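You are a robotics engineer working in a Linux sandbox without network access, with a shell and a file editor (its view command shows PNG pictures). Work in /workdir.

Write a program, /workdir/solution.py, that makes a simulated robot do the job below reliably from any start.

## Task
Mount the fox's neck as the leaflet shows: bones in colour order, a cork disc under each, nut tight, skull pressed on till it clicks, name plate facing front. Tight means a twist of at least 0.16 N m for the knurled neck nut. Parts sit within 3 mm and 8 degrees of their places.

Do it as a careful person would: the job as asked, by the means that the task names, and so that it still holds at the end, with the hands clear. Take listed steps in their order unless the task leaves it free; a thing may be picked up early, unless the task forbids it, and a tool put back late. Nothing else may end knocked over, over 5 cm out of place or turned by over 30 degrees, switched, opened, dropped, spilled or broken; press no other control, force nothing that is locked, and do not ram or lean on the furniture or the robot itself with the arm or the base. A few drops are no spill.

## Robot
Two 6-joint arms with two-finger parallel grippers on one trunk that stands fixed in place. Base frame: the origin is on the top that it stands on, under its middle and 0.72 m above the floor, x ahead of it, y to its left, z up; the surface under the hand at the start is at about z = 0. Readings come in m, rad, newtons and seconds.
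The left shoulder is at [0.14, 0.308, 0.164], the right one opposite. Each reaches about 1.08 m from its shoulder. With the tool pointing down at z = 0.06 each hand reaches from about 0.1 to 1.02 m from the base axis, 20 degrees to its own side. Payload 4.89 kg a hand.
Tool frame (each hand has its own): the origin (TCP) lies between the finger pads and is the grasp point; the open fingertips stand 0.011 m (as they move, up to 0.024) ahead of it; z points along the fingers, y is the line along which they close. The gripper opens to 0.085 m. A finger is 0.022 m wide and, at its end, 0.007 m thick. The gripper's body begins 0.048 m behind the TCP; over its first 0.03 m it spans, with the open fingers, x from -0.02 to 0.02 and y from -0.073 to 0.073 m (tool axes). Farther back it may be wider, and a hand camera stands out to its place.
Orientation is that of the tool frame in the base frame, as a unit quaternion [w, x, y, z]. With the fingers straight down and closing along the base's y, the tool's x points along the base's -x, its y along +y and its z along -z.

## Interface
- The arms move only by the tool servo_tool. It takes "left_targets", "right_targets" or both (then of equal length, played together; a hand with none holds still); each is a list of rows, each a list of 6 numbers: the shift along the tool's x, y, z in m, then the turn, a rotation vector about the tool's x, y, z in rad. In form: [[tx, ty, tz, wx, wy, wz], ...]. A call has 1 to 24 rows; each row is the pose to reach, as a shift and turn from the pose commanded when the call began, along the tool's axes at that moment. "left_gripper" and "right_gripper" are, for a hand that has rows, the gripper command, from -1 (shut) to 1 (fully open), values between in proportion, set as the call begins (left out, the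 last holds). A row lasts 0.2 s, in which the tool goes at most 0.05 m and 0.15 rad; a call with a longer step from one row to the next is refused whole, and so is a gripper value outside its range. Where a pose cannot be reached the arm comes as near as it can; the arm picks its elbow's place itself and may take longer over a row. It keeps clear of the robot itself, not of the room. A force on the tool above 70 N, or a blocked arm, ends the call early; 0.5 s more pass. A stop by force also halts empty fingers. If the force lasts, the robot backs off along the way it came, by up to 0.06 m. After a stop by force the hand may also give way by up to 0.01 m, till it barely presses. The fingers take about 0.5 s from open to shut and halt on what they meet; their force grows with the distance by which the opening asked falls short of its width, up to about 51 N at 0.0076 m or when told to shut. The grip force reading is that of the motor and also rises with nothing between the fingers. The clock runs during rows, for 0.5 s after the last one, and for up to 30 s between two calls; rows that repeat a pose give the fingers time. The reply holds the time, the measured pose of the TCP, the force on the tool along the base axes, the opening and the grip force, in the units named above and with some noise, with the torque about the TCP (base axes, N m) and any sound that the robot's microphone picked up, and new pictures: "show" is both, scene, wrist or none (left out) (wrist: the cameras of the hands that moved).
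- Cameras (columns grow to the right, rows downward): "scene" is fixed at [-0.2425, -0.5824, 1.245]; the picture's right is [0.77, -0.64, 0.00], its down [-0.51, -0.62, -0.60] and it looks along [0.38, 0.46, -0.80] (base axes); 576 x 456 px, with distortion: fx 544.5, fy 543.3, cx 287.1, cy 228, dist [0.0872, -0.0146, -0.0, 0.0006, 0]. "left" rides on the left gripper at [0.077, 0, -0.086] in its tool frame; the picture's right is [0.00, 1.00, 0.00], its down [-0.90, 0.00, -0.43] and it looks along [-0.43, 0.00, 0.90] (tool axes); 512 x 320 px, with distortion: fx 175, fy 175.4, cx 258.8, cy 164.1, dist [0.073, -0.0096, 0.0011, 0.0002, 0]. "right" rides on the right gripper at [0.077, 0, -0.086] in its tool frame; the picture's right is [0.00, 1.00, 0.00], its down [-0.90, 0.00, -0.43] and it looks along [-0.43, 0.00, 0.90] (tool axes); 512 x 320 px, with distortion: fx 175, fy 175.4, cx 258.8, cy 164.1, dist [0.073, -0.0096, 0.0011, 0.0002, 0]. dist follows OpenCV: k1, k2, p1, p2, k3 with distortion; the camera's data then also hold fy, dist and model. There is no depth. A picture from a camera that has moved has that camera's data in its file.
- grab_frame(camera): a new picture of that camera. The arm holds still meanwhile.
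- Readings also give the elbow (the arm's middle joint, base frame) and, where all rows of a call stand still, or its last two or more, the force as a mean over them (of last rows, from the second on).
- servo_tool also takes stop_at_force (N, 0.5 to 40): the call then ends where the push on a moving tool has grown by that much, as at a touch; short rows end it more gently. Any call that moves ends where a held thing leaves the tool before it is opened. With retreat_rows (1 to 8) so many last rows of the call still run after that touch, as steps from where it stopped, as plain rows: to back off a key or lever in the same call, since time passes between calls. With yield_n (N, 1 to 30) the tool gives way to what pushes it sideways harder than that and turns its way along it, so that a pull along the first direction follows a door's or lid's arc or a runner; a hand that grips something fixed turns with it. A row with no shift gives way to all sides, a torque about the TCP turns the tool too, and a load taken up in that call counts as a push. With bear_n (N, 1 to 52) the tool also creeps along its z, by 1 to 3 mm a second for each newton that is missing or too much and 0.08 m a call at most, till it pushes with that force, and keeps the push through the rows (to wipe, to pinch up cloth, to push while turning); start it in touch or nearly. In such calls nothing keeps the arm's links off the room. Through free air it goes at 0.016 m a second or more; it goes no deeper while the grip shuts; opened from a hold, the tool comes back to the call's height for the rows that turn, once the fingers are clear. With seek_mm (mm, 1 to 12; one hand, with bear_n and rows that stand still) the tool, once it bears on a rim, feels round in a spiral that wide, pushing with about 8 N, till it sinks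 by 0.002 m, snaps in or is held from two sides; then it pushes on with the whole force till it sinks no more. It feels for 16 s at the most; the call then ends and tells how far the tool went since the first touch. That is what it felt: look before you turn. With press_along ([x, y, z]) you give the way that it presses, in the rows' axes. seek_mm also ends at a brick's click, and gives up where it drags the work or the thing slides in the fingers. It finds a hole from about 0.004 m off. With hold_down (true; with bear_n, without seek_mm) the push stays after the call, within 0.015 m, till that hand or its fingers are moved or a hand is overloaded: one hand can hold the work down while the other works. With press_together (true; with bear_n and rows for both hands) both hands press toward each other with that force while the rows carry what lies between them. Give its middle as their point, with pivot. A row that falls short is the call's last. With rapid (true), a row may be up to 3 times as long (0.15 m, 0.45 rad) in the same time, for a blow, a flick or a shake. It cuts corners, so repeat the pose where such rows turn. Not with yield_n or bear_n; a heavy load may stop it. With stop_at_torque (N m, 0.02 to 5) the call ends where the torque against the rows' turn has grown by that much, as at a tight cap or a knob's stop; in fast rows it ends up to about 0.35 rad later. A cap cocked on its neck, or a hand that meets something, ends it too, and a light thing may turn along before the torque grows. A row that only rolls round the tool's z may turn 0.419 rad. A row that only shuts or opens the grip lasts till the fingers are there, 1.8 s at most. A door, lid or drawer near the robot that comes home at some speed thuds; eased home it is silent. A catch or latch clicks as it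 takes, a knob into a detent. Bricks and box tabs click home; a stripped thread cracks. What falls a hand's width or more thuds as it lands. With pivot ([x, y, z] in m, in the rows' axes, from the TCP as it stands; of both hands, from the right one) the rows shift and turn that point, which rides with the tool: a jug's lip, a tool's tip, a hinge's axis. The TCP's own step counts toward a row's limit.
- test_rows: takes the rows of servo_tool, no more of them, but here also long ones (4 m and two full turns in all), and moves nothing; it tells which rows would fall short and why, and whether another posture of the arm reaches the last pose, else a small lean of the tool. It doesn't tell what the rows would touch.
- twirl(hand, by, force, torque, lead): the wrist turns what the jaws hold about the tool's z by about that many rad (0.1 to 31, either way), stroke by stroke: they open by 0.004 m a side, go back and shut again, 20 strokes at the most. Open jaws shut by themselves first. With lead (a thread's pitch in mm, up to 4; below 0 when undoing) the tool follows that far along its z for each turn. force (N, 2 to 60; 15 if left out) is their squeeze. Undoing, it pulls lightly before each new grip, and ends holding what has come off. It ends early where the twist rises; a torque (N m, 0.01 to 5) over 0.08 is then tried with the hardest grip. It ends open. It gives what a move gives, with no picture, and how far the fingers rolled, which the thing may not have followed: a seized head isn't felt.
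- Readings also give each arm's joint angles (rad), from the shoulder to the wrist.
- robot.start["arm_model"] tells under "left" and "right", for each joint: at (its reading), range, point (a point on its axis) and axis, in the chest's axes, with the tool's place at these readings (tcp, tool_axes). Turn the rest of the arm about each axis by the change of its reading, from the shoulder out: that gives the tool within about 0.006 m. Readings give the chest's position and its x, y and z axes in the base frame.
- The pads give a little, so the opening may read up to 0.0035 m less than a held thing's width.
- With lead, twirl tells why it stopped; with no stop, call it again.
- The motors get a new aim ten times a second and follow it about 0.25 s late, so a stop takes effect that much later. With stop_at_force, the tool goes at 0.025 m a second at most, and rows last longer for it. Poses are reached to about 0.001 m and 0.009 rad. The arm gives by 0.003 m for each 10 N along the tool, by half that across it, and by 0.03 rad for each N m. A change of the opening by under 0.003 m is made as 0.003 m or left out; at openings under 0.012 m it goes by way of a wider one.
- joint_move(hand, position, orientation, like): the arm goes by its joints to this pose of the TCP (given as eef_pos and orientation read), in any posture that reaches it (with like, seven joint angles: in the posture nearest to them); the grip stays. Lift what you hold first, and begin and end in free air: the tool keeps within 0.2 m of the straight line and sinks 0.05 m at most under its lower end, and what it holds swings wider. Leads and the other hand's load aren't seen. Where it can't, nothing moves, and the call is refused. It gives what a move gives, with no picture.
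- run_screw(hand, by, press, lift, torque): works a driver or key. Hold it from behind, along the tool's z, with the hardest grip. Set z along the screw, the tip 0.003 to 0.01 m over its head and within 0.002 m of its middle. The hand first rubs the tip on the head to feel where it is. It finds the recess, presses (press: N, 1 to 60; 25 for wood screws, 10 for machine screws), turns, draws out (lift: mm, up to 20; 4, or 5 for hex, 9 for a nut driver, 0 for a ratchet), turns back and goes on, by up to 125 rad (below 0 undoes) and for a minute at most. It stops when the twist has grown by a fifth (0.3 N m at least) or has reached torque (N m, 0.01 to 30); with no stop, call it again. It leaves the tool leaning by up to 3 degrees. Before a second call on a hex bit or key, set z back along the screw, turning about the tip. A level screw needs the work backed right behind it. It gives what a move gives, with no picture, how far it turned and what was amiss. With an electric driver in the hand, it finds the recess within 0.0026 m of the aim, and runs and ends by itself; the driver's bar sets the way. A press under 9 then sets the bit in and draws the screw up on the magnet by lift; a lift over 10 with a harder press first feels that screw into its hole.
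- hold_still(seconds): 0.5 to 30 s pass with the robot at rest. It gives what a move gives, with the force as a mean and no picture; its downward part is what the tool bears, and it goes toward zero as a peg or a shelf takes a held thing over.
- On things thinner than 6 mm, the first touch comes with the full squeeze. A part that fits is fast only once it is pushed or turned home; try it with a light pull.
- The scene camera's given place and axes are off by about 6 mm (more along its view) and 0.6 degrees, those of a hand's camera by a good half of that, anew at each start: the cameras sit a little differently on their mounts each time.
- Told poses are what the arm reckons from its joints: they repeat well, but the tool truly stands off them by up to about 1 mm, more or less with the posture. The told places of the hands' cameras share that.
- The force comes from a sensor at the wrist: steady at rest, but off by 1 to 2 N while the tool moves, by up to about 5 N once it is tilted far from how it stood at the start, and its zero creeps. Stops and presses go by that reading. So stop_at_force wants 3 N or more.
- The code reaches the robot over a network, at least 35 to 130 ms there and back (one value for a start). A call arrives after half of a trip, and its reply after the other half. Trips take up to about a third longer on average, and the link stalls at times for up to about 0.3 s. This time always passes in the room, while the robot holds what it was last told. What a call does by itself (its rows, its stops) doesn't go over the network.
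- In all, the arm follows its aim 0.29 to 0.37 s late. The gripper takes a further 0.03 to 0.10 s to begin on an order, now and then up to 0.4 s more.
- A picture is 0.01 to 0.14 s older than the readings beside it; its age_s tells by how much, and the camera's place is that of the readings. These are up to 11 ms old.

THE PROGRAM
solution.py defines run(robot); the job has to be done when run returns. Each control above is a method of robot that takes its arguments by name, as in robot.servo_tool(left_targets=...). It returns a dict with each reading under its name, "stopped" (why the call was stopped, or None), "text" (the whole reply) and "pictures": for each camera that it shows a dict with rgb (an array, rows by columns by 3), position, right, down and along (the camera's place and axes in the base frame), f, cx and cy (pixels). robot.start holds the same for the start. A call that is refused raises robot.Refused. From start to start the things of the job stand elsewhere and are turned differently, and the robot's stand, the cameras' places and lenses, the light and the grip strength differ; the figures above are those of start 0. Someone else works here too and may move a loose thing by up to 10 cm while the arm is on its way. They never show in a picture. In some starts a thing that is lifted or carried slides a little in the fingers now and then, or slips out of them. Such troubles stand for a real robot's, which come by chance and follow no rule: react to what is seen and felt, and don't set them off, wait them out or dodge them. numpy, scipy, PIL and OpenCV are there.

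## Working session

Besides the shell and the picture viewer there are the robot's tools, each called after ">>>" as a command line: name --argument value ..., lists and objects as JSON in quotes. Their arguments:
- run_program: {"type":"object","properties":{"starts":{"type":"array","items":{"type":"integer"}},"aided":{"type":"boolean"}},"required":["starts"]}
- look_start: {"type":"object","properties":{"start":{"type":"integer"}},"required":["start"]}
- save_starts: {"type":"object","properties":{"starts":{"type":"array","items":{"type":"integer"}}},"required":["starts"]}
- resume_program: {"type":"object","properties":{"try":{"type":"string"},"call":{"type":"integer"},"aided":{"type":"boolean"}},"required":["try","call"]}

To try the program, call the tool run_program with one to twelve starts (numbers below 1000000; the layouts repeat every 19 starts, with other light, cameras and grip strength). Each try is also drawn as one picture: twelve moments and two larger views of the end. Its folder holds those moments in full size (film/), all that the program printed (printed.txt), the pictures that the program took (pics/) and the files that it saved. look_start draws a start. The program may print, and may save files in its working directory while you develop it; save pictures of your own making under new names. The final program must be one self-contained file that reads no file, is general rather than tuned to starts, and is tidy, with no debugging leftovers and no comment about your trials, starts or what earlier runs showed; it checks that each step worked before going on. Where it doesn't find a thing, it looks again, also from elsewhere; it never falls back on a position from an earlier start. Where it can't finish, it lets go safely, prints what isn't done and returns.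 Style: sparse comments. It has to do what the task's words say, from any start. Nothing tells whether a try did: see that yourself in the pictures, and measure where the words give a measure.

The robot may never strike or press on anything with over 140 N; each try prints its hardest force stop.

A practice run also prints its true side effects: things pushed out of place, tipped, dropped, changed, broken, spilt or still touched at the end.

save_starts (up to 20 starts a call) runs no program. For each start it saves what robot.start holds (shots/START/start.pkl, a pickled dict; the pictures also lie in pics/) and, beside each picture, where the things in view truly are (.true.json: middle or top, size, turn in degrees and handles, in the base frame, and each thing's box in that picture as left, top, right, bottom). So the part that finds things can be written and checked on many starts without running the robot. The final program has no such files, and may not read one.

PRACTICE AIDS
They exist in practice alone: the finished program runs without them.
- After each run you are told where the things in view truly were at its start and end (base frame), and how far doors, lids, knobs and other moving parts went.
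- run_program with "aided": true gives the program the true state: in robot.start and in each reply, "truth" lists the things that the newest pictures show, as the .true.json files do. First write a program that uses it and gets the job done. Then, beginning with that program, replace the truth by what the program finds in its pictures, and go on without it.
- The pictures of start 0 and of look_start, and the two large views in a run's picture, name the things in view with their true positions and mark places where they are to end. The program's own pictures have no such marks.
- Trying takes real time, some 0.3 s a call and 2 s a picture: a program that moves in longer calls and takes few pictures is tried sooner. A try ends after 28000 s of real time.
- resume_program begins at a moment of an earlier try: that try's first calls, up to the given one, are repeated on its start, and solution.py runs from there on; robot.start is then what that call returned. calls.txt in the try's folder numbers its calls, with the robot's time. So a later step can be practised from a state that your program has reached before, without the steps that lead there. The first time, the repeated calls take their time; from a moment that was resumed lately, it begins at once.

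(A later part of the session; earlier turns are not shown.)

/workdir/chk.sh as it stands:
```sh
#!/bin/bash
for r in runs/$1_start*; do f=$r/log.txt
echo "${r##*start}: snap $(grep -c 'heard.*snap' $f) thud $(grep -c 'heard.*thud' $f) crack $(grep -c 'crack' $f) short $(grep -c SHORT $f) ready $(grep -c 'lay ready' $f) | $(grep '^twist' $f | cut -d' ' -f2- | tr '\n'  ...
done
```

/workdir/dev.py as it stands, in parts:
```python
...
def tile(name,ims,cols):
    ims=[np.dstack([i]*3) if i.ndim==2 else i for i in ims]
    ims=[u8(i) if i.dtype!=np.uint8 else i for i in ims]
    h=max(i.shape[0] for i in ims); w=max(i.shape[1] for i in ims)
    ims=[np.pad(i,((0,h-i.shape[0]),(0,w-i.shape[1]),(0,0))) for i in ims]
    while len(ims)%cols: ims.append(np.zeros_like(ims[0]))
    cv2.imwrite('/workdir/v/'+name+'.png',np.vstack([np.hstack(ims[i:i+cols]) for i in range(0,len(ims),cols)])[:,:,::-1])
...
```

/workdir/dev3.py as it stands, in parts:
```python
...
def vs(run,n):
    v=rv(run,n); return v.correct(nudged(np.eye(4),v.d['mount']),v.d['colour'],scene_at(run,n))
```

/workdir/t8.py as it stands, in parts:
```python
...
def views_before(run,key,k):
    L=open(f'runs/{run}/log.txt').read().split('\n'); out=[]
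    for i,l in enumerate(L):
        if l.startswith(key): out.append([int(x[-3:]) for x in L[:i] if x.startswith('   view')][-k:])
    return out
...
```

>>> run_program --starts '[100,101,102,103,104,105,106,107,108,109,110,111]' --aided true

```text
start 100: the program ran to its end; ended at 1341 s after 563 calls; force stops 0; side effects: none; picture: runs/027_start100/film.png
truly, at the start (base frame, m): slate plinth middle [0.29, 0.11, 0.126], turned -90.0 degrees; wooden collar middle [0.43, 0.299, 0.018], turned -73.0 degrees; cork disc middle [0.22, 0.275, 0.02], turned -90.0 degrees; purple neck bone middle [0.371, -0.417, 0.018], turned -76.0 degrees; cork disc middle [0.22, 0.335, 0.02], turned -90.0 degrees; blue neck bone middle [0.291, -0.308, 0.018], turned -90.0 degrees; cork disc middle [0.22, 0.395, 0.02], turned -90.0 degrees; teal neck bone middle [0.443, -0.305, 0.018], turned -90.0 degrees; cork disc middle [0.28, 0.275, 0.02], turned -90.0 degrees; green neck bone middle [0.215, -0.303, 0.018], turned -90.0 degrees; cork disc middle [0.28, 0.335, 0.02], turned -90.0 degrees; yellow neck bone middle [0.385, -0.305, 0.018], turned 86.0 degrees; cork disc middle [0.28, 0.395, 0.02], turned -90.0 degrees; orange neck bone middle [0.215, -0.389, 0.018], turned -90.0 degrees; cork disc middle [0.34, 0.275, 0.02], turned -90.0 degrees; red neck bone middle [0.215, -0.206, 0.018], turned -90.0 degrees
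truly, at the end (base frame, m): slate plinth middle [0.29, 0.11, 0.126], turned -90.0 degrees; wooden collar middle [0.301, 0.08, 0.042], turned -85.0 degrees; purple neck bone middle [0.3, 0.057, 0.063], turned -90.0 degrees; blue neck bone middle [0.3, 0.062, 0.084], turned -90.0 degrees; teal neck bone middle [0.3, 0.064, 0.105], turned -90.0 degrees; green neck bone middle [0.301, 0.066, 0.126], turned -90.0 degrees; yellow neck bone middle [0.301, 0.067, 0.147], turned -90.0 degrees; orange neck bone middle [0.3, 0.068, 0.167], turned -91.0 degrees; red neck bone middle [0.301, 0.064, 0.188], turned -90.0 degrees; pink neck bone middle [0.301, 0.071, 0.209], turned -90.0 degrees; fox name plate middle [0.246, 0.11, 0.039], turned -90.0 degrees; knurled neck nut middle [0.3, 0.08, 0.226], turned 30.0 degrees; vixen skull middle [0.301, 0.127, 0.255], turned -90.0 degrees; blue duster middle [0.594, -0.447, 0.02], its own corners [[0.572, -0.443, 0.001], [0.545, -0.52, 0.005], [0.686, -0.473, 0.001], [0.594, -0.355, 0.005]], 26% lying open
name plate: it slipped out of the fingers
cork disc: it slipped out of the fingers
pink bone: it slipped out of the fingers
Done.

start 101: the program ran to its end; ended at 1663 s after 689 calls; force stops 0; side effects: none; picture: runs/027_start101/film.png
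truly, at the start (base frame, m): slate plinth middle [0.29, 0.11, 0.126], turned -90.0 degrees; wooden collar middle [0.415, 0.084, 0.018], turned 4.0 degrees; cork disc middle [0.22, 0.275, 0.02], turned -90.0 degrees; purple neck bone middle [0.367, -0.401, 0.018], turned -90.0 degrees; cork disc middle [0.22, 0.335, 0.02], turned -90.0 degrees; blue neck bone middle [0.31, -0.293, 0.018], turned -93.0 degrees; cork disc middle [0.22, 0.395, 0.02], turned -90.0 degrees; teal neck bone middle [0.443, -0.305, 0.018], turned -90.0 degrees; cork disc middle [0.28, 0.275, 0.02], turned -90.0 degrees; green neck bone middle [0.215, -0.303, 0.018], turned -90.0 degrees; cork disc middle [0.28, 0.335, 0.02], turned -90.0 degrees; yellow neck bone middle [0.367, -0.302, 0.018], turned -90.0 degrees; cork disc middle [0.28, 0.395, 0.02], turned -90.0 degrees; orange neck bone middle [0.215, -0.389, 0.018], turned -90.0 degrees; cork disc middle [0.34, 0.275, 0.02], turned -90.0 degrees; red neck bone middle [0.215, -0.206, 0.018], turned -90.0 degrees
truly, at the end (base frame, m): slate plinth middle [0.29, 0.11, 0.126], turned -90.0 degrees; wooden collar middle [0.301, 0.08, 0.042], turned 118.0 degrees; purple neck bone middle [0.3, 0.057, 0.063], turned -90.0 degrees; blue neck bone middle [0.3, 0.061, 0.084], turned -90.0 degrees; teal neck bone middle [0.3, 0.064, 0.105], turned -89.0 degrees; green neck bone middle [0.3, 0.067, 0.126], turned -89.0 degrees; yellow neck bone middle [0.3, 0.068, 0.147], turned -90.0 degrees; cork disc middle [0.3, 0.08, 0.074], turned -41.0 degrees; orange neck bone middle [0.3, 0.068, 0.167], turned -90.0 degrees; red neck bone middle [0.301, 0.064, 0.188], turned -89.0 degrees; pink neck bone middle [0.3, 0.072, 0.209], turned -90.0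 degrees; fox name plate middle [0.246, 0.11, 0.039], turned -90.0 degrees; vixen skull middle [0.3, 0.127, 0.255], turned -91.0 degrees; blue duster middle [0.594, -0.447, 0.02], its own corners [[0.572, -0.443, 0.001], [0.545, -0.52, 0.005], [0.686, -0.473, 0.001], [0.594, -0.355, 0.005]], 26% lying open
cork disc: it slipped out of the fingers
blue bone: it slipped out of the fingers
red bone: it slipped out of the fingers
skull: it slipped out of the fingers
Done.

start 102: the program ran to its end; ended at 1525 s after 650 calls; force stops 0; side effects: none; picture: runs/027_start102/film.png
truly, at the start (base frame, m): slate plinth middle [0.29, 0.11, 0.126], turned -90.0 degrees; wooden collar middle [0.393, 0.328, 0.018], turned 103.0 degrees; purple neck bone middle [0.367, -0.401, 0.018], turned -90.0 degrees; blue neck bone middle [0.291, -0.308, 0.018], turned -90.0 degrees; teal neck bone middle [0.443, -0.305, 0.018], turned -90.0 degrees; cork disc middle [0.28, 0.275, 0.02], turned -90.0 degrees; green neck bone middle [0.215, -0.303, 0.018], turned -90.0 degrees; cork disc middle [0.28, 0.335, 0.02], turned -90.0 degrees; yellow neck bone middle [0.367, -0.302, 0.018], turned -90.0 degrees; cork disc middle [0.28, 0.395, 0.02], turned -90.0 degrees; orange neck bone middle [0.215, -0.389, 0.018], turned -90.0 degrees; cork disc middle [0.34, 0.275, 0.02], turned -90.0 degrees; cork disc middle [0.34, 0.335, 0.02], turned -90.0 degrees; pink neck bone middle [0.291, -0.386, 0.018], turned -90.0 degrees; fox name plate middle [0.192, 0.11, 0.029], turned -90.0 degrees; knurled neck nut middle [0.44, 0.0, 0.016], turned -90.0 degrees
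truly, at the end (base frame, m): slate plinth middle [0.29, 0.109, 0.126], turned -90.0 degrees; wooden collar middle [0.3, 0.079, 0.042], turned 111.0 degrees; cork disc middle [0.299, 0.079, 0.157], turned -49.0 degrees; purple neck bone middle [0.3, 0.057, 0.063], turned -90.0 degrees; cork disc middle [0.301, 0.08, 0.136], turned -55.0 degrees; blue neck bone middle [0.301, 0.061, 0.084], turned -90.0 degrees; cork disc middle [0.301, 0.08, 0.115], turned -54.0 degrees; teal neck bone middle [0.3, 0.064, 0.105], turned -90.0 degrees; cork disc middle [0.3, 0.079, 0.095], turned -54.0 degrees; green neck bone middle [0.3, 0.066, 0.126], turned -89.0 degrees; cork disc middle [0.3, 0.079, 0.074], turned -38.0 degrees; yellow neck bone middle [0.3, 0.067, 0.147], turned -90.0 degrees; cork disc middle [0.3, 0.079, 0.199], turned -54.0 degrees; orange neck bone middle [0.3, 0.068, 0.167], turned -90.0 degrees; cork disc middle [0.3, 0.079, 0.053], turned -38.0 degrees; red neck bone middle [0.301, 0.064, 0.188], turned -89.0 degrees
cork disc: it slipped out of the fingers
cork disc: it slipped out of the fingers
teal bone: it slipped out of the fingers
red bone: it slipped out of the fingers
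Done.

start 103: the program ran to its end; ended at 1599 s after 693 calls; force stops 0; side effects: none; picture: runs/027_start103/film.png
truly, at the start (base frame, m): slate plinth middle [0.29, 0.11, 0.126], turned -90.0 degrees; wooden collar middle [0.425, 0.326, 0.018], turned 5.0 degrees; cork disc middle [0.22, 0.275, 0.02], turned -90.0 degrees; purple neck bone middle [0.367, -0.401, 0.018], turned -90.0 degrees; cork disc middle [0.22, 0.335, 0.02], turned -90.0 degrees; blue neck bone middle [0.291, -0.308, 0.018], turned -90.0 degrees; cork disc middle [0.22, 0.395, 0.02], turned -90.0 degrees; teal neck bone middle [0.443, -0.305, 0.018], turned -90.0 degrees; cork disc middle [0.28, 0.275, 0.02], turned -90.0 degrees; green neck bone middle [0.215, -0.303, 0.018], turned -90.0 degrees; cork disc middle [0.28, 0.335, 0.02], turned -90.0 degrees; yellow neck bone middle [0.376, -0.292, 0.018], turned 135.0 degrees; cork disc middle [0.28, 0.395, 0.02], turned -90.0 degrees; orange neck bone middle [0.215, -0.389, 0.018], turned -90.0 degrees; cork disc middle [0.34, 0.275, 0.02], turned -90.0 degrees; red neck bone middle [0.215, -0.206, 0.018], turned -90.0 degrees
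truly, at the end (base frame, m): slate plinth middle [0.29, 0.11, 0.126], turned -90.0 degrees; wooden collar middle [0.3, 0.079, 0.042], turned -12.0 degrees; purple neck bone middle [0.301, 0.057, 0.063], turned -90.0 degrees; blue neck bone middle [0.301, 0.061, 0.084], turned -90.0 degrees; teal neck bone middle [0.301, 0.064, 0.105], turned -89.0 degrees; green neck bone middle [0.301, 0.067, 0.126], turned -89.0 degrees; yellow neck bone middle [0.301, 0.067, 0.147], turned -90.0 degrees; orange neck bone middle [0.3, 0.069, 0.167], turned -90.0 degrees; red neck bone middle [0.301, 0.064, 0.188], turned -90.0 degrees; pink neck bone middle [0.301, 0.072, 0.209], turned -88.0 degrees; fox name plate middle [0.247, 0.11, 0.039], turned -90.0 degrees; knurled neck nut middle [0.3, 0.08, 0.226], turned 143.0 degrees; vixen skull middle [0.301, 0.127, 0.255], turned -90.0 degrees; blue duster middle [0.594, -0.447, 0.02], its own corners [[0.572, -0.443, 0.001], [0.545, -0.52, 0.005], [0.686, -0.473, 0.001], [0.594, -0.355, 0.005]], 26% lying open
collar: it slipped out of the fingers
purple bone: it slipped out of the fingers
cork disc: it slipped out of the fingers
nut: it slipped out of the fingers
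nut: the nut is not in its place
Done.

start 104: the program ran to its end; ended at 1481 s after 644 calls; force stops 0; side effects: none; picture: runs/027_start104/film.png
truly, at the start (base frame, m): slate plinth middle [0.29, 0.11, 0.126], turned -90.0 degrees; wooden collar middle [0.395, 0.298, 0.018], turned -26.0 degrees; cork disc middle [0.22, 0.275, 0.02], turned -90.0 degrees; purple neck bone middle [0.367, -0.401, 0.018], turned -90.0 degrees; cork disc middle [0.22, 0.335, 0.02], turned -90.0 degrees; blue neck bone middle [0.291, -0.308, 0.018], turned -90.0 degrees; cork disc middle [0.22, 0.395, 0.02], turned -90.0 degrees; teal neck bone middle [0.443, -0.305, 0.018], turned -90.0 degrees; cork disc middle [0.28, 0.275, 0.02], turned -90.0 degrees; green neck bone middle [0.215, -0.303, 0.018], turned -90.0 degrees; cork disc middle [0.28, 0.335, 0.02], turned -90.0 degrees; yellow neck bone middle [0.367, -0.302, 0.018], turned -90.0 degrees; cork disc middle [0.28, 0.395, 0.02], turned -90.0 degrees; orange neck bone middle [0.215, -0.389, 0.018], turned -90.0 degrees; cork disc middle [0.34, 0.275, 0.02], turned -90.0 degrees; red neck bone middle [0.215, -0.206, 0.018], turned -90.0 degrees
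truly, at the end (base frame, m): slate plinth middle [0.29, 0.109, 0.126], turned -90.0 degrees; wooden collar middle [0.3, 0.08, 0.042], turned -16.0 degrees; cork disc middle [0.3, 0.079, 0.199], turned -54.0 degrees; purple neck bone middle [0.3, 0.057, 0.063], turned -90.0 degrees; cork disc middle [0.301, 0.079, 0.178], turned -40.0 degrees; blue neck bone middle [0.3, 0.061, 0.084], turned -90.0 degrees; cork disc middle [0.3, 0.079, 0.157], turned -40.0 degrees; teal neck bone middle [0.301, 0.064, 0.105], turned -89.0 degrees; cork disc middle [0.3, 0.079, 0.136], turned -39.0 degrees; green neck bone middle [0.301, 0.066, 0.126], turned -89.0 degrees; cork disc middle [0.299, 0.08, 0.115], turned -41.0 degrees; yellow neck bone middle [0.3, 0.067, 0.147], turned -89.0 degrees; cork disc middle [0.301, 0.079, 0.095], turned -40.0 degrees; orange neck bone middle [0.3, 0.068, 0.167], turned -89.0 degrees; cork disc middle [0.3, 0.079, 0.074], turned -39.0 degrees; red neck bone middle [0.3, 0.064, 0.188], turned -89.0 degrees
name plate: it slipped out of the fingers
blue bone: it slipped out of the fingers
skull: it slipped out of the fingers
Done.

start 105: the program ran to its end; ended at 1667 s after 738 calls; force stops 0; side effects: none; picture: runs/027_start105/film.png
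truly, at the start (base frame, m): slate plinth middle [0.29, 0.11, 0.126], turned -90.0 degrees; wooden collar middle [0.372, 0.423, 0.018], turned 65.0 degrees; cork disc middle [0.22, 0.275, 0.02], turned -90.0 degrees; purple neck bone middle [0.367, -0.401, 0.018], turned -90.0 degrees; cork disc middle [0.22, 0.335, 0.02], turned -90.0 degrees; blue neck bone middle [0.291, -0.308, 0.018], turned -90.0 degrees; cork disc middle [0.22, 0.395, 0.02], turned -90.0 degrees; teal neck bone middle [0.443, -0.305, 0.018], turned -90.0 degrees; cork disc middle [0.28, 0.275, 0.02], turned -90.0 degrees; green neck bone middle [0.215, -0.303, 0.018], turned -90.0 degrees; cork disc middle [0.28, 0.335, 0.02], turned -90.0 degrees; yellow neck bone middle [0.367, -0.302, 0.018], turned -90.0 degrees; cork disc middle [0.28, 0.395, 0.02], turned -90.0 degrees; orange neck bone middle [0.215, -0.389, 0.018], turned -90.0 degrees; cork disc middle [0.34, 0.275, 0.02], turned -90.0 degrees; red neck bone middle [0.215, -0.206, 0.018], turned -90.0 degrees
truly, at the end (base frame, m): slate plinth middle [0.291, 0.11, 0.126], turned -90.0 degrees; wooden collar middle [0.301, 0.08, 0.042], turned -87.0 degrees; purple neck bone middle [0.301, 0.057, 0.063], turned -89.0 degrees; blue neck bone middle [0.301, 0.061, 0.084], turned -90.0 degrees; teal neck bone middle [0.301, 0.065, 0.105], turned -89.0 degrees; green neck bone middle [0.301, 0.066, 0.126], turned -89.0 degrees; yellow neck bone middle [0.301, 0.068, 0.147], turned -90.0 degrees; orange neck bone middle [0.3, 0.069, 0.167], turned -90.0 degrees; red neck bone middle [0.301, 0.064, 0.188], turned -89.0 degrees; pink neck bone middle [0.3, 0.072, 0.209], turned -90.0 degrees; fox name plate middle [0.246, 0.109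, 0.039], turned -90.0 degrees; knurled neck nut middle [0.3, 0.08, 0.226], turned -97.0 degrees; vixen skull middle [0.301, 0.127, 0.255], turned -91.0 degrees; blue duster middle [0.594, -0.447, 0.02], its own corners [[0.572, -0.443, 0.001], [0.545, -0.52, 0.005], [0.686, -0.473, 0.001], [0.594, -0.355, 0.005]], 26% lying open; fox neck leaflet middle [0.603, 0.292, 0.133], turned -91.0 degrees
collar: it slipped out of the fingers
collar: it slipped out of the fingers
collar: it slipped out of the fingers
teal bone: it slipped out of the fingers
cork disc: it slipped out of the fingers
cork disc: it slipped out of the fingers
nut: it slipped out of the fingers
Done.

start 106: the program ran to its end; ended at 1461 s after 610 calls; force stops 0; side effects: none; picture: runs/027_start106/film.png
truly, at the start (base frame, m): slate plinth middle [0.29, 0.11, 0.126], turned -90.0 degrees; wooden collar middle [0.397, 0.334, 0.018], turned 73.0 degrees; cork disc middle [0.22, 0.275, 0.02], turned -90.0 degrees; purple neck bone middle [0.367, -0.401, 0.018], turned -90.0 degrees; blue neck bone middle [0.291, -0.308, 0.018], turned -90.0 degrees; cork disc middle [0.22, 0.395, 0.02], turned -90.0 degrees; teal neck bone middle [0.46, -0.314, 0.018], turned -70.0 degrees; cork disc middle [0.28, 0.275, 0.02], turned -90.0 degrees; green neck bone middle [0.215, -0.303, 0.018], turned -90.0 degrees; cork disc middle [0.28, 0.335, 0.02], turned -90.0 degrees; yellow neck bone middle [0.357, -0.307, 0.018], turned 157.0 degrees; cork disc middle [0.28, 0.395, 0.02], turned -90.0 degrees; orange neck bone middle [0.215, -0.389, 0.018], turned -90.0 degrees; cork disc middle [0.34, 0.275, 0.02], turned -90.0 degrees; red neck bone middle [0.215, -0.206, 0.018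], turned -90.0 degrees; cork disc middle [0.34, 0.335, 0.02], turned -90.0 degrees
truly, at the end (base frame, m): slate plinth middle [0.29, 0.11, 0.126], turned -90.0 degrees; wooden collar middle [0.301, 0.08, 0.042], turned 19.0 degrees; purple neck bone middle [0.301, 0.057, 0.063], turned -90.0 degrees; blue neck bone middle [0.301, 0.061, 0.084], turned -90.0 degrees; teal neck bone middle [0.3, 0.064, 0.105], turned -91.0 degrees; green neck bone middle [0.301, 0.066, 0.126], turned -90.0 degrees; yellow neck bone middle [0.301, 0.067, 0.147], turned -90.0 degrees; orange neck bone middle [0.3, 0.068, 0.167], turned -91.0 degrees; red neck bone middle [0.301, 0.064, 0.188], turned -90.0 degrees; pink neck bone middle [0.301, 0.072, 0.209], turned -90.0 degrees; fox name plate middle [0.247, 0.109, 0.039], turned -90.0 degrees; knurled neck nut middle [0.3, 0.08, 0.226], turned -83.0 degrees; vixen skull middle [0.301, 0.127, 0.255], turned -91.0 degrees; blue duster middle [0.594, -0.447, 0.02], its own corners [[0.572, -0.443, 0.001], [0.545, -0.52, 0.005], [0.686, -0.473, 0.001], [0.594, -0.355, 0.005]], 26% lying open
collar: it slipped out of the fingers
name plate: it slipped out of the fingers
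orange bone: the orange bone lies where no hand gets at it
cork disc: it slipped out of the fingers
Done.

start 107: the program ran to its end; ended at 1534 s after 655 calls; force stops 0; side effects: none; picture: runs/027_start107/film.png
truly, at the start (base frame, m): slate plinth middle [0.29, 0.11, 0.126], turned -90.0 degrees; wooden collar middle [0.413, 0.412, 0.018], turned -28.0 degrees; cork disc middle [0.22, 0.275, 0.02], turned -90.0 degrees; purple neck bone middle [0.367, -0.401, 0.018], turned -90.0 degrees; cork disc middle [0.22, 0.335, 0.02], turned -90.0 degrees; blue neck bone middle [0.291, -0.308, 0.018], turned -90.0 degrees; cork disc middle [0.22, 0.395, 0.02], turned -90.0 degrees; teal neck bone middle [0.443, -0.305, 0.018], turned -90.0 degrees; cork disc middle [0.28, 0.275, 0.02], turned -90.0 degrees; green neck bone middle [0.215, -0.303, 0.018], turned -90.0 degrees; cork disc middle [0.28, 0.335, 0.02], turned -90.0 degrees; yellow neck bone middle [0.367, -0.302, 0.018], turned -90.0 degrees; cork disc middle [0.28, 0.395, 0.02], turned -90.0 degrees; orange neck bone middle [0.215, -0.389, 0.018], turned -90.0 degrees; cork disc middle [0.34, 0.275, 0.02], turned -90.0 degrees; red neck bone middle [0.215, -0.206, 0.018], turned -90.0 degrees
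truly, at the end (base frame, m): slate plinth middle [0.29, 0.11, 0.126], turned -90.0 degrees; wooden collar middle [0.3, 0.08, 0.042], turned -35.0 degrees; purple neck bone middle [0.301, 0.057, 0.063], turned -90.0 degrees; blue neck bone middle [0.3, 0.061, 0.084], turned -90.0 degrees; teal neck bone middle [0.3, 0.064, 0.105], turned -90.0 degrees; green neck bone middle [0.3, 0.067, 0.126], turned -90.0 degrees; yellow neck bone middle [0.3, 0.068, 0.147], turned -90.0 degrees; orange neck bone middle [0.3, 0.069, 0.167], turned -90.0 degrees; red neck bone middle [0.3, 0.064, 0.188], turned -90.0 degrees; pink neck bone middle [0.3, 0.072, 0.209], turned -90.0 degrees; fox name plate middle [0.246, 0.11, 0.039], turned -90.0 degrees; knurled neck nut middle [0.3, 0.08, 0.226], turned -83.0 degrees; vixen skull middle [0.3, 0.127, 0.255], turned -90.0 degrees; blue duster middle [0.594, -0.447, 0.02], its own corners [[0.572, -0.443, 0.001], [0.545, -0.52, 0.005], [0.686, -0.473, 0.001], [0.594, -0.355, 0.005]], 26% lying open
cork disc: it slipped out of the fingers
yellow bone: it slipped out of the fingers
cork disc: it slipped out of the fingers
orange bone: it slipped out of the fingers
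skull: it slipped out of the fingers
Done.

start 108: the program ran to its end; ended at 647 s after 339 calls; force stops 0; side effects: none; picture: runs/027_start108/film.png
truly, at the start (base frame, m): slate plinth middle [0.29, 0.11, 0.126], turned -90.0 degrees; wooden collar middle [0.333, 0.4, 0.018], turned -108.0 degrees; cork disc middle [0.22, 0.275, 0.02], turned -90.0 degrees; purple neck bone middle [0.367, -0.401, 0.018], turned -90.0 degrees; cork disc middle [0.22, 0.335, 0.02], turned -90.0 degrees; blue neck bone middle [0.291, -0.308, 0.018], turned -90.0 degrees; cork disc middle [0.22, 0.395, 0.02], turned -90.0 degrees; teal neck bone middle [0.443, -0.305, 0.018], turned -90.0 degrees; cork disc middle [0.28, 0.275, 0.02], turned -90.0 degrees; green neck bone middle [0.215, -0.303, 0.018], turned -90.0 degrees; cork disc middle [0.28, 0.335, 0.02], turned -90.0 degrees; yellow neck bone middle [0.373, -0.312, 0.018], turned -10.0 degrees; cork disc middle [0.28, 0.395, 0.02], turned -90.0 degrees; orange neck bone middle [0.215, -0.389, 0.018], turned -90.0 degrees; cork disc middle [0.34, 0.275, 0.02], turned -90.0 degrees; red neck bone middle [0.215, -0.206, 0.018], turned -90.0 degrees
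truly, at the end (base frame, m): slate plinth middle [0.29, 0.11, 0.126], turned -90.0 degrees; wooden collar middle [0.301, 0.08, 0.042], turned -89.0 degrees; cork disc middle [0.22, 0.275, 0.02], turned -90.0 degrees; purple neck bone middle [0.367, -0.401, 0.018], turned -90.0 degrees; blue neck bone middle [0.291, -0.308, 0.018], turned -90.0 degrees; cork disc middle [0.22, 0.395, 0.02], turned -90.0 degrees; teal neck bone middle [0.443, -0.305, 0.018], turned -90.0 degrees; cork disc middle [0.28, 0.275, 0.02], turned -90.0 degrees; green neck bone middle [0.215, -0.303, 0.018], turned -90.0 degrees; cork disc middle [0.28, 0.335, 0.02], turned -90.0 degrees; yellow neck bone middle [0.373, -0.312, 0.018], turned -10.0 degrees; cork disc middle [0.28, 0.395, 0.02], turned -90.0 degrees; orange neck bone middle [0.215, -0.389, 0.018], turned -90.0 degrees; cork disc middle [0.34, 0.275, 0.02], turned -90.0 degrees; red neck bone middle [0.215, -0.206, 0.018], turned -90.0 degrees; cork disc middle [0.34, 0.335, 0.02], turned -90.0 degrees
collar: the collar did not go onto the rod
name plate: it slipped out of the fingers
name plate: the name plate is not in its place
name plate: the slot was not seen
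name plate: the slot was not seen
name plate: the slot was not seen
name plate: the slot was not seen
name plate: the slot was not seen
Not done: name plate, cork disc, purple bone, cork disc, blue bone, cork disc, teal bone, cork disc, green bone, cork disc, yellow bone, cork disc, orange bone, cork disc, red bone, cork disc, pink bone, nut, skull

start 109: the program ran to its end; ended at 492 s after 222 calls; force stops 7, the hardest at 103 N; side effects: none; picture: runs/027_start109/film.png
truly, at the start (base frame, m): slate plinth middle [0.29, 0.11, 0.126], turned -90.0 degrees; wooden collar middle [0.366, 0.418, 0.018], turned 175.0 degrees; cork disc middle [0.22, 0.275, 0.02], turned -90.0 degrees; purple neck bone middle [0.367, -0.401, 0.018], turned -90.0 degrees; cork disc middle [0.22, 0.335, 0.02], turned -90.0 degrees; blue neck bone middle [0.291, -0.308, 0.018], turned -90.0 degrees; cork disc middle [0.22, 0.395, 0.02], turned -90.0 degrees; teal neck bone middle [0.468, -0.294, 0.018], turned 53.0 degrees; cork disc middle [0.28, 0.275, 0.02], turned -90.0 degrees; cork disc middle [0.28, 0.335, 0.02], turned -90.0 degrees; yellow neck bone middle [0.363, -0.298, 0.018], turned 107.0 degrees; cork disc middle [0.28, 0.395, 0.02], turned -90.0 degrees; cork disc middle [0.34, 0.275, 0.02], turned -90.0 degrees; cork disc middle [0.34, 0.335, 0.02], turned -90.0 degrees; pink neck bone middle [0.291, -0.386, 0.018], turned -90.0 degrees; knurled neck nut middle [0.44, 0.0, 0.016], turned -90.0 degrees
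truly, at the end (base frame, m): slate plinth middle [0.289, 0.111, 0.126], turned -90.0 degrees; wooden collar middle [0.299, 0.081, 0.042], turned -144.0 degrees; cork disc middle [0.22, 0.275, 0.02], turned -90.0 degrees; purple neck bone middle [0.299, 0.058, 0.064], turned -90.0 degrees; cork disc middle [0.22, 0.335, 0.02], turned -90.0 degrees; blue neck bone middle [0.291, -0.308, 0.018], turned -90.0 degrees; cork disc middle [0.22, 0.395, 0.02], turned -90.0 degrees; teal neck bone middle [0.468, -0.294, 0.018], turned 53.0 degrees; cork disc middle [0.28, 0.275, 0.02], turned -90.0 degrees; green neck bone middle [0.215, -0.303, 0.018], turned -90.0 degrees; cork disc middle [0.28, 0.335, 0.02], turned -90.0 degrees; yellow neck bone middle [0.363, -0.298, 0.018], turned 107.0 degrees; cork disc middle [0.28, 0.395, 0.02], turned -90.0 degrees; orange neck bone middle [0.215, -0.389, 0.018], turned -90.0 degrees; cork disc middle [0.329, 0.063, 0.035], turned -55.0 degrees; red neck bone middle [0.215, -0.206, 0.018], turned -90.0 degrees
collar: it slipped out of the fingers
purple bone: it slipped out of the fingers
cork disc: the left arm met something
cork disc: the left arm met something
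cork disc: the left arm met something
cork disc: the left arm met something
cork disc: the left arm met something
cork disc: the left arm met something
cork disc: the left arm met something
Not done: cork disc, blue bone, cork disc, teal bone, cork disc, green bone, cork disc, yellow bone, cork disc, orange bone, cork disc, red bone, cork disc, pink bone, nut, skull

start 110: the program ran to its end; ended at 2416 s after 1162 calls; force stops 0; side effects: none; picture: runs/027_start110/film.png
truly, at the start (base frame, m): slate plinth middle [0.29, 0.11, 0.126], turned -90.0 degrees; wooden collar middle [0.424, 0.323, 0.018], turned -112.0 degrees; cork disc middle [0.22, 0.275, 0.02], turned -90.0 degrees; purple neck bone middle [0.367, -0.401, 0.018], turned -90.0 degrees; cork disc middle [0.22, 0.335, 0.02], turned -90.0 degrees; blue neck bone middle [0.291, -0.308, 0.018], turned -90.0 degrees; cork disc middle [0.22, 0.395, 0.02], turned -90.0 degrees; teal neck bone middle [0.443, -0.305, 0.018], turned -90.0 degrees; cork disc middle [0.28, 0.275, 0.02], turned -90.0 degrees; green neck bone middle [0.215, -0.303, 0.018], turned -90.0 degrees; cork disc middle [0.28, 0.335, 0.02], turned -90.0 degrees; yellow neck bone middle [0.37, -0.29, 0.018], turned 165.0 degrees; cork disc middle [0.28, 0.395, 0.02], turned -90.0 degrees; orange neck bone middle [0.215, -0.389, 0.018], turned -90.0 degrees; cork disc middle [0.34, 0.275, 0.02], turned -90.0 degrees; red neck bone middle [0.21, -0.182, 0.018], turned -179.0 degrees
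truly, at the end (base frame, m): slate plinth middle [0.282, 0.108, 0.126], turned -94.0 degrees; wooden collar middle [0.289, 0.078, 0.042], turned -125.0 degrees; purple neck bone middle [0.288, 0.055, 0.063], turned -95.0 degrees; blue neck bone middle [0.288, 0.059, 0.08], turned -95.0 degrees; teal neck bone middle [0.289, 0.062, 0.101], turned -95.0 degrees; green neck bone middle [0.289, 0.064, 0.122], turned -95.0 degrees; yellow neck bone middle [0.29, 0.065, 0.143], turned -91.0 degrees; orange neck bone middle [0.29, 0.066, 0.163], turned -88.0 degrees; cork disc middle [0.307, 0.105, 0.035], turned -108.0 degrees; red neck bone middle [0.289, 0.061, 0.184], turned -94.0 degrees; pink neck bone middle [0.289, 0.069, 0.205], turned -94.0 degrees; fox name plate middle [0.238, 0.112, 0.039], turned -95.0 degrees; vixen skull middle [0.293, 0.125, 0.255], turned -94.0 degrees; blue duster middle [0.594, -0.447, 0.02], its own corners [[0.572, -0.443, 0.001], [0.545, -0.52, 0.005], [0.686, -0.473, 0.001], [0.594, -0.355, 0.005]], 26% lying open
purple bone: it slipped out of the fingers
blue bone: nothing was felt under the blue bone
cork disc: it slipped out of the fingers
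yellow bone: it slipped out of the fingers
red bone: nothing was felt under the red bone
red bone: the red bone did not go onto the rod
red bone: the red bone did not go onto the rod
red bone: it slipped out of the fingers
red bone: the red bone did not go onto the rod
nut: it slipped out of the fingers
Done.

start 111: the program ran to its end; ended at 1458 s after 626 calls; force stops 0; side effects: none; picture: runs/027_start111/film.png
truly, at the start (base frame, m): slate plinth middle [0.29, 0.11, 0.126], turned -90.0 degrees; wooden collar middle [0.412, 0.407, 0.018], turned -119.0 degrees; cork disc middle [0.22, 0.275, 0.02], turned -90.0 degrees; purple neck bone middle [0.367, -0.401, 0.018], turned -90.0 degrees; cork disc middle [0.22, 0.335, 0.02], turned -90.0 degrees; blue neck bone middle [0.291, -0.308, 0.018], turned -90.0 degrees; cork disc middle [0.22, 0.395, 0.02], turned -90.0 degrees; teal neck bone middle [0.443, -0.305, 0.018], turned -90.0 degrees; cork disc middle [0.28, 0.275, 0.02], turned -90.0 degrees; cork disc middle [0.28, 0.335, 0.02], turned -90.0 degrees; yellow neck bone middle [0.367, -0.302, 0.018], turned -90.0 degrees; cork disc middle [0.28, 0.395, 0.02], turned -90.0 degrees; cork disc middle [0.34, 0.275, 0.02], turned -90.0 degrees; cork disc middle [0.34, 0.335, 0.02], turned -90.0 degrees; pink neck bone middle [0.291, -0.386, 0.018], turned -90.0 degrees; knurled neck nut middle [0.44, 0.0, 0.016], turned -90.0 degrees
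truly, at the end (base frame, m): slate plinth middle [0.29, 0.11, 0.126], turned -90.0 degrees; wooden collar middle [0.301, 0.08, 0.042], turned -123.0 degrees; cork disc middle [0.299, 0.08, 0.199], turned -54.0 degrees; purple neck bone middle [0.3, 0.057, 0.063], turned -90.0 degrees; cork disc middle [0.3, 0.08, 0.178], turned -65.0 degrees; blue neck bone middle [0.3, 0.062, 0.084], turned -90.0 degrees; cork disc middle [0.3, 0.08, 0.157], turned -57.0 degrees; teal neck bone middle [0.301, 0.065, 0.105], turned -90.0 degrees; cork disc middle [0.3, 0.08, 0.136], turned -42.0 degrees; green neck bone middle [0.3, 0.067, 0.126], turned -90.0 degrees; cork disc middle [0.3, 0.08, 0.115], turned -42.0 degrees; yellow neck bone middle [0.3, 0.068, 0.147], turned -91.0 degrees; cork disc middle [0.3, 0.08, 0.095], turned -54.0 degrees; orange neck bone middle [0.3, 0.069, 0.167], turned -90.0 degrees; red neck bone middle [0.3, 0.064, 0.188], turned -90.0 degrees; cork disc middle [0.3, 0.08, 0.053], turned -65.0 degrees
green bone: it slipped out of the fingers
pink bone: it slipped out of the fingers
nut: it slipped out of the fingers
skull: it slipped out of the fingers
skull: it slipped out of the fingers
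Done.
```

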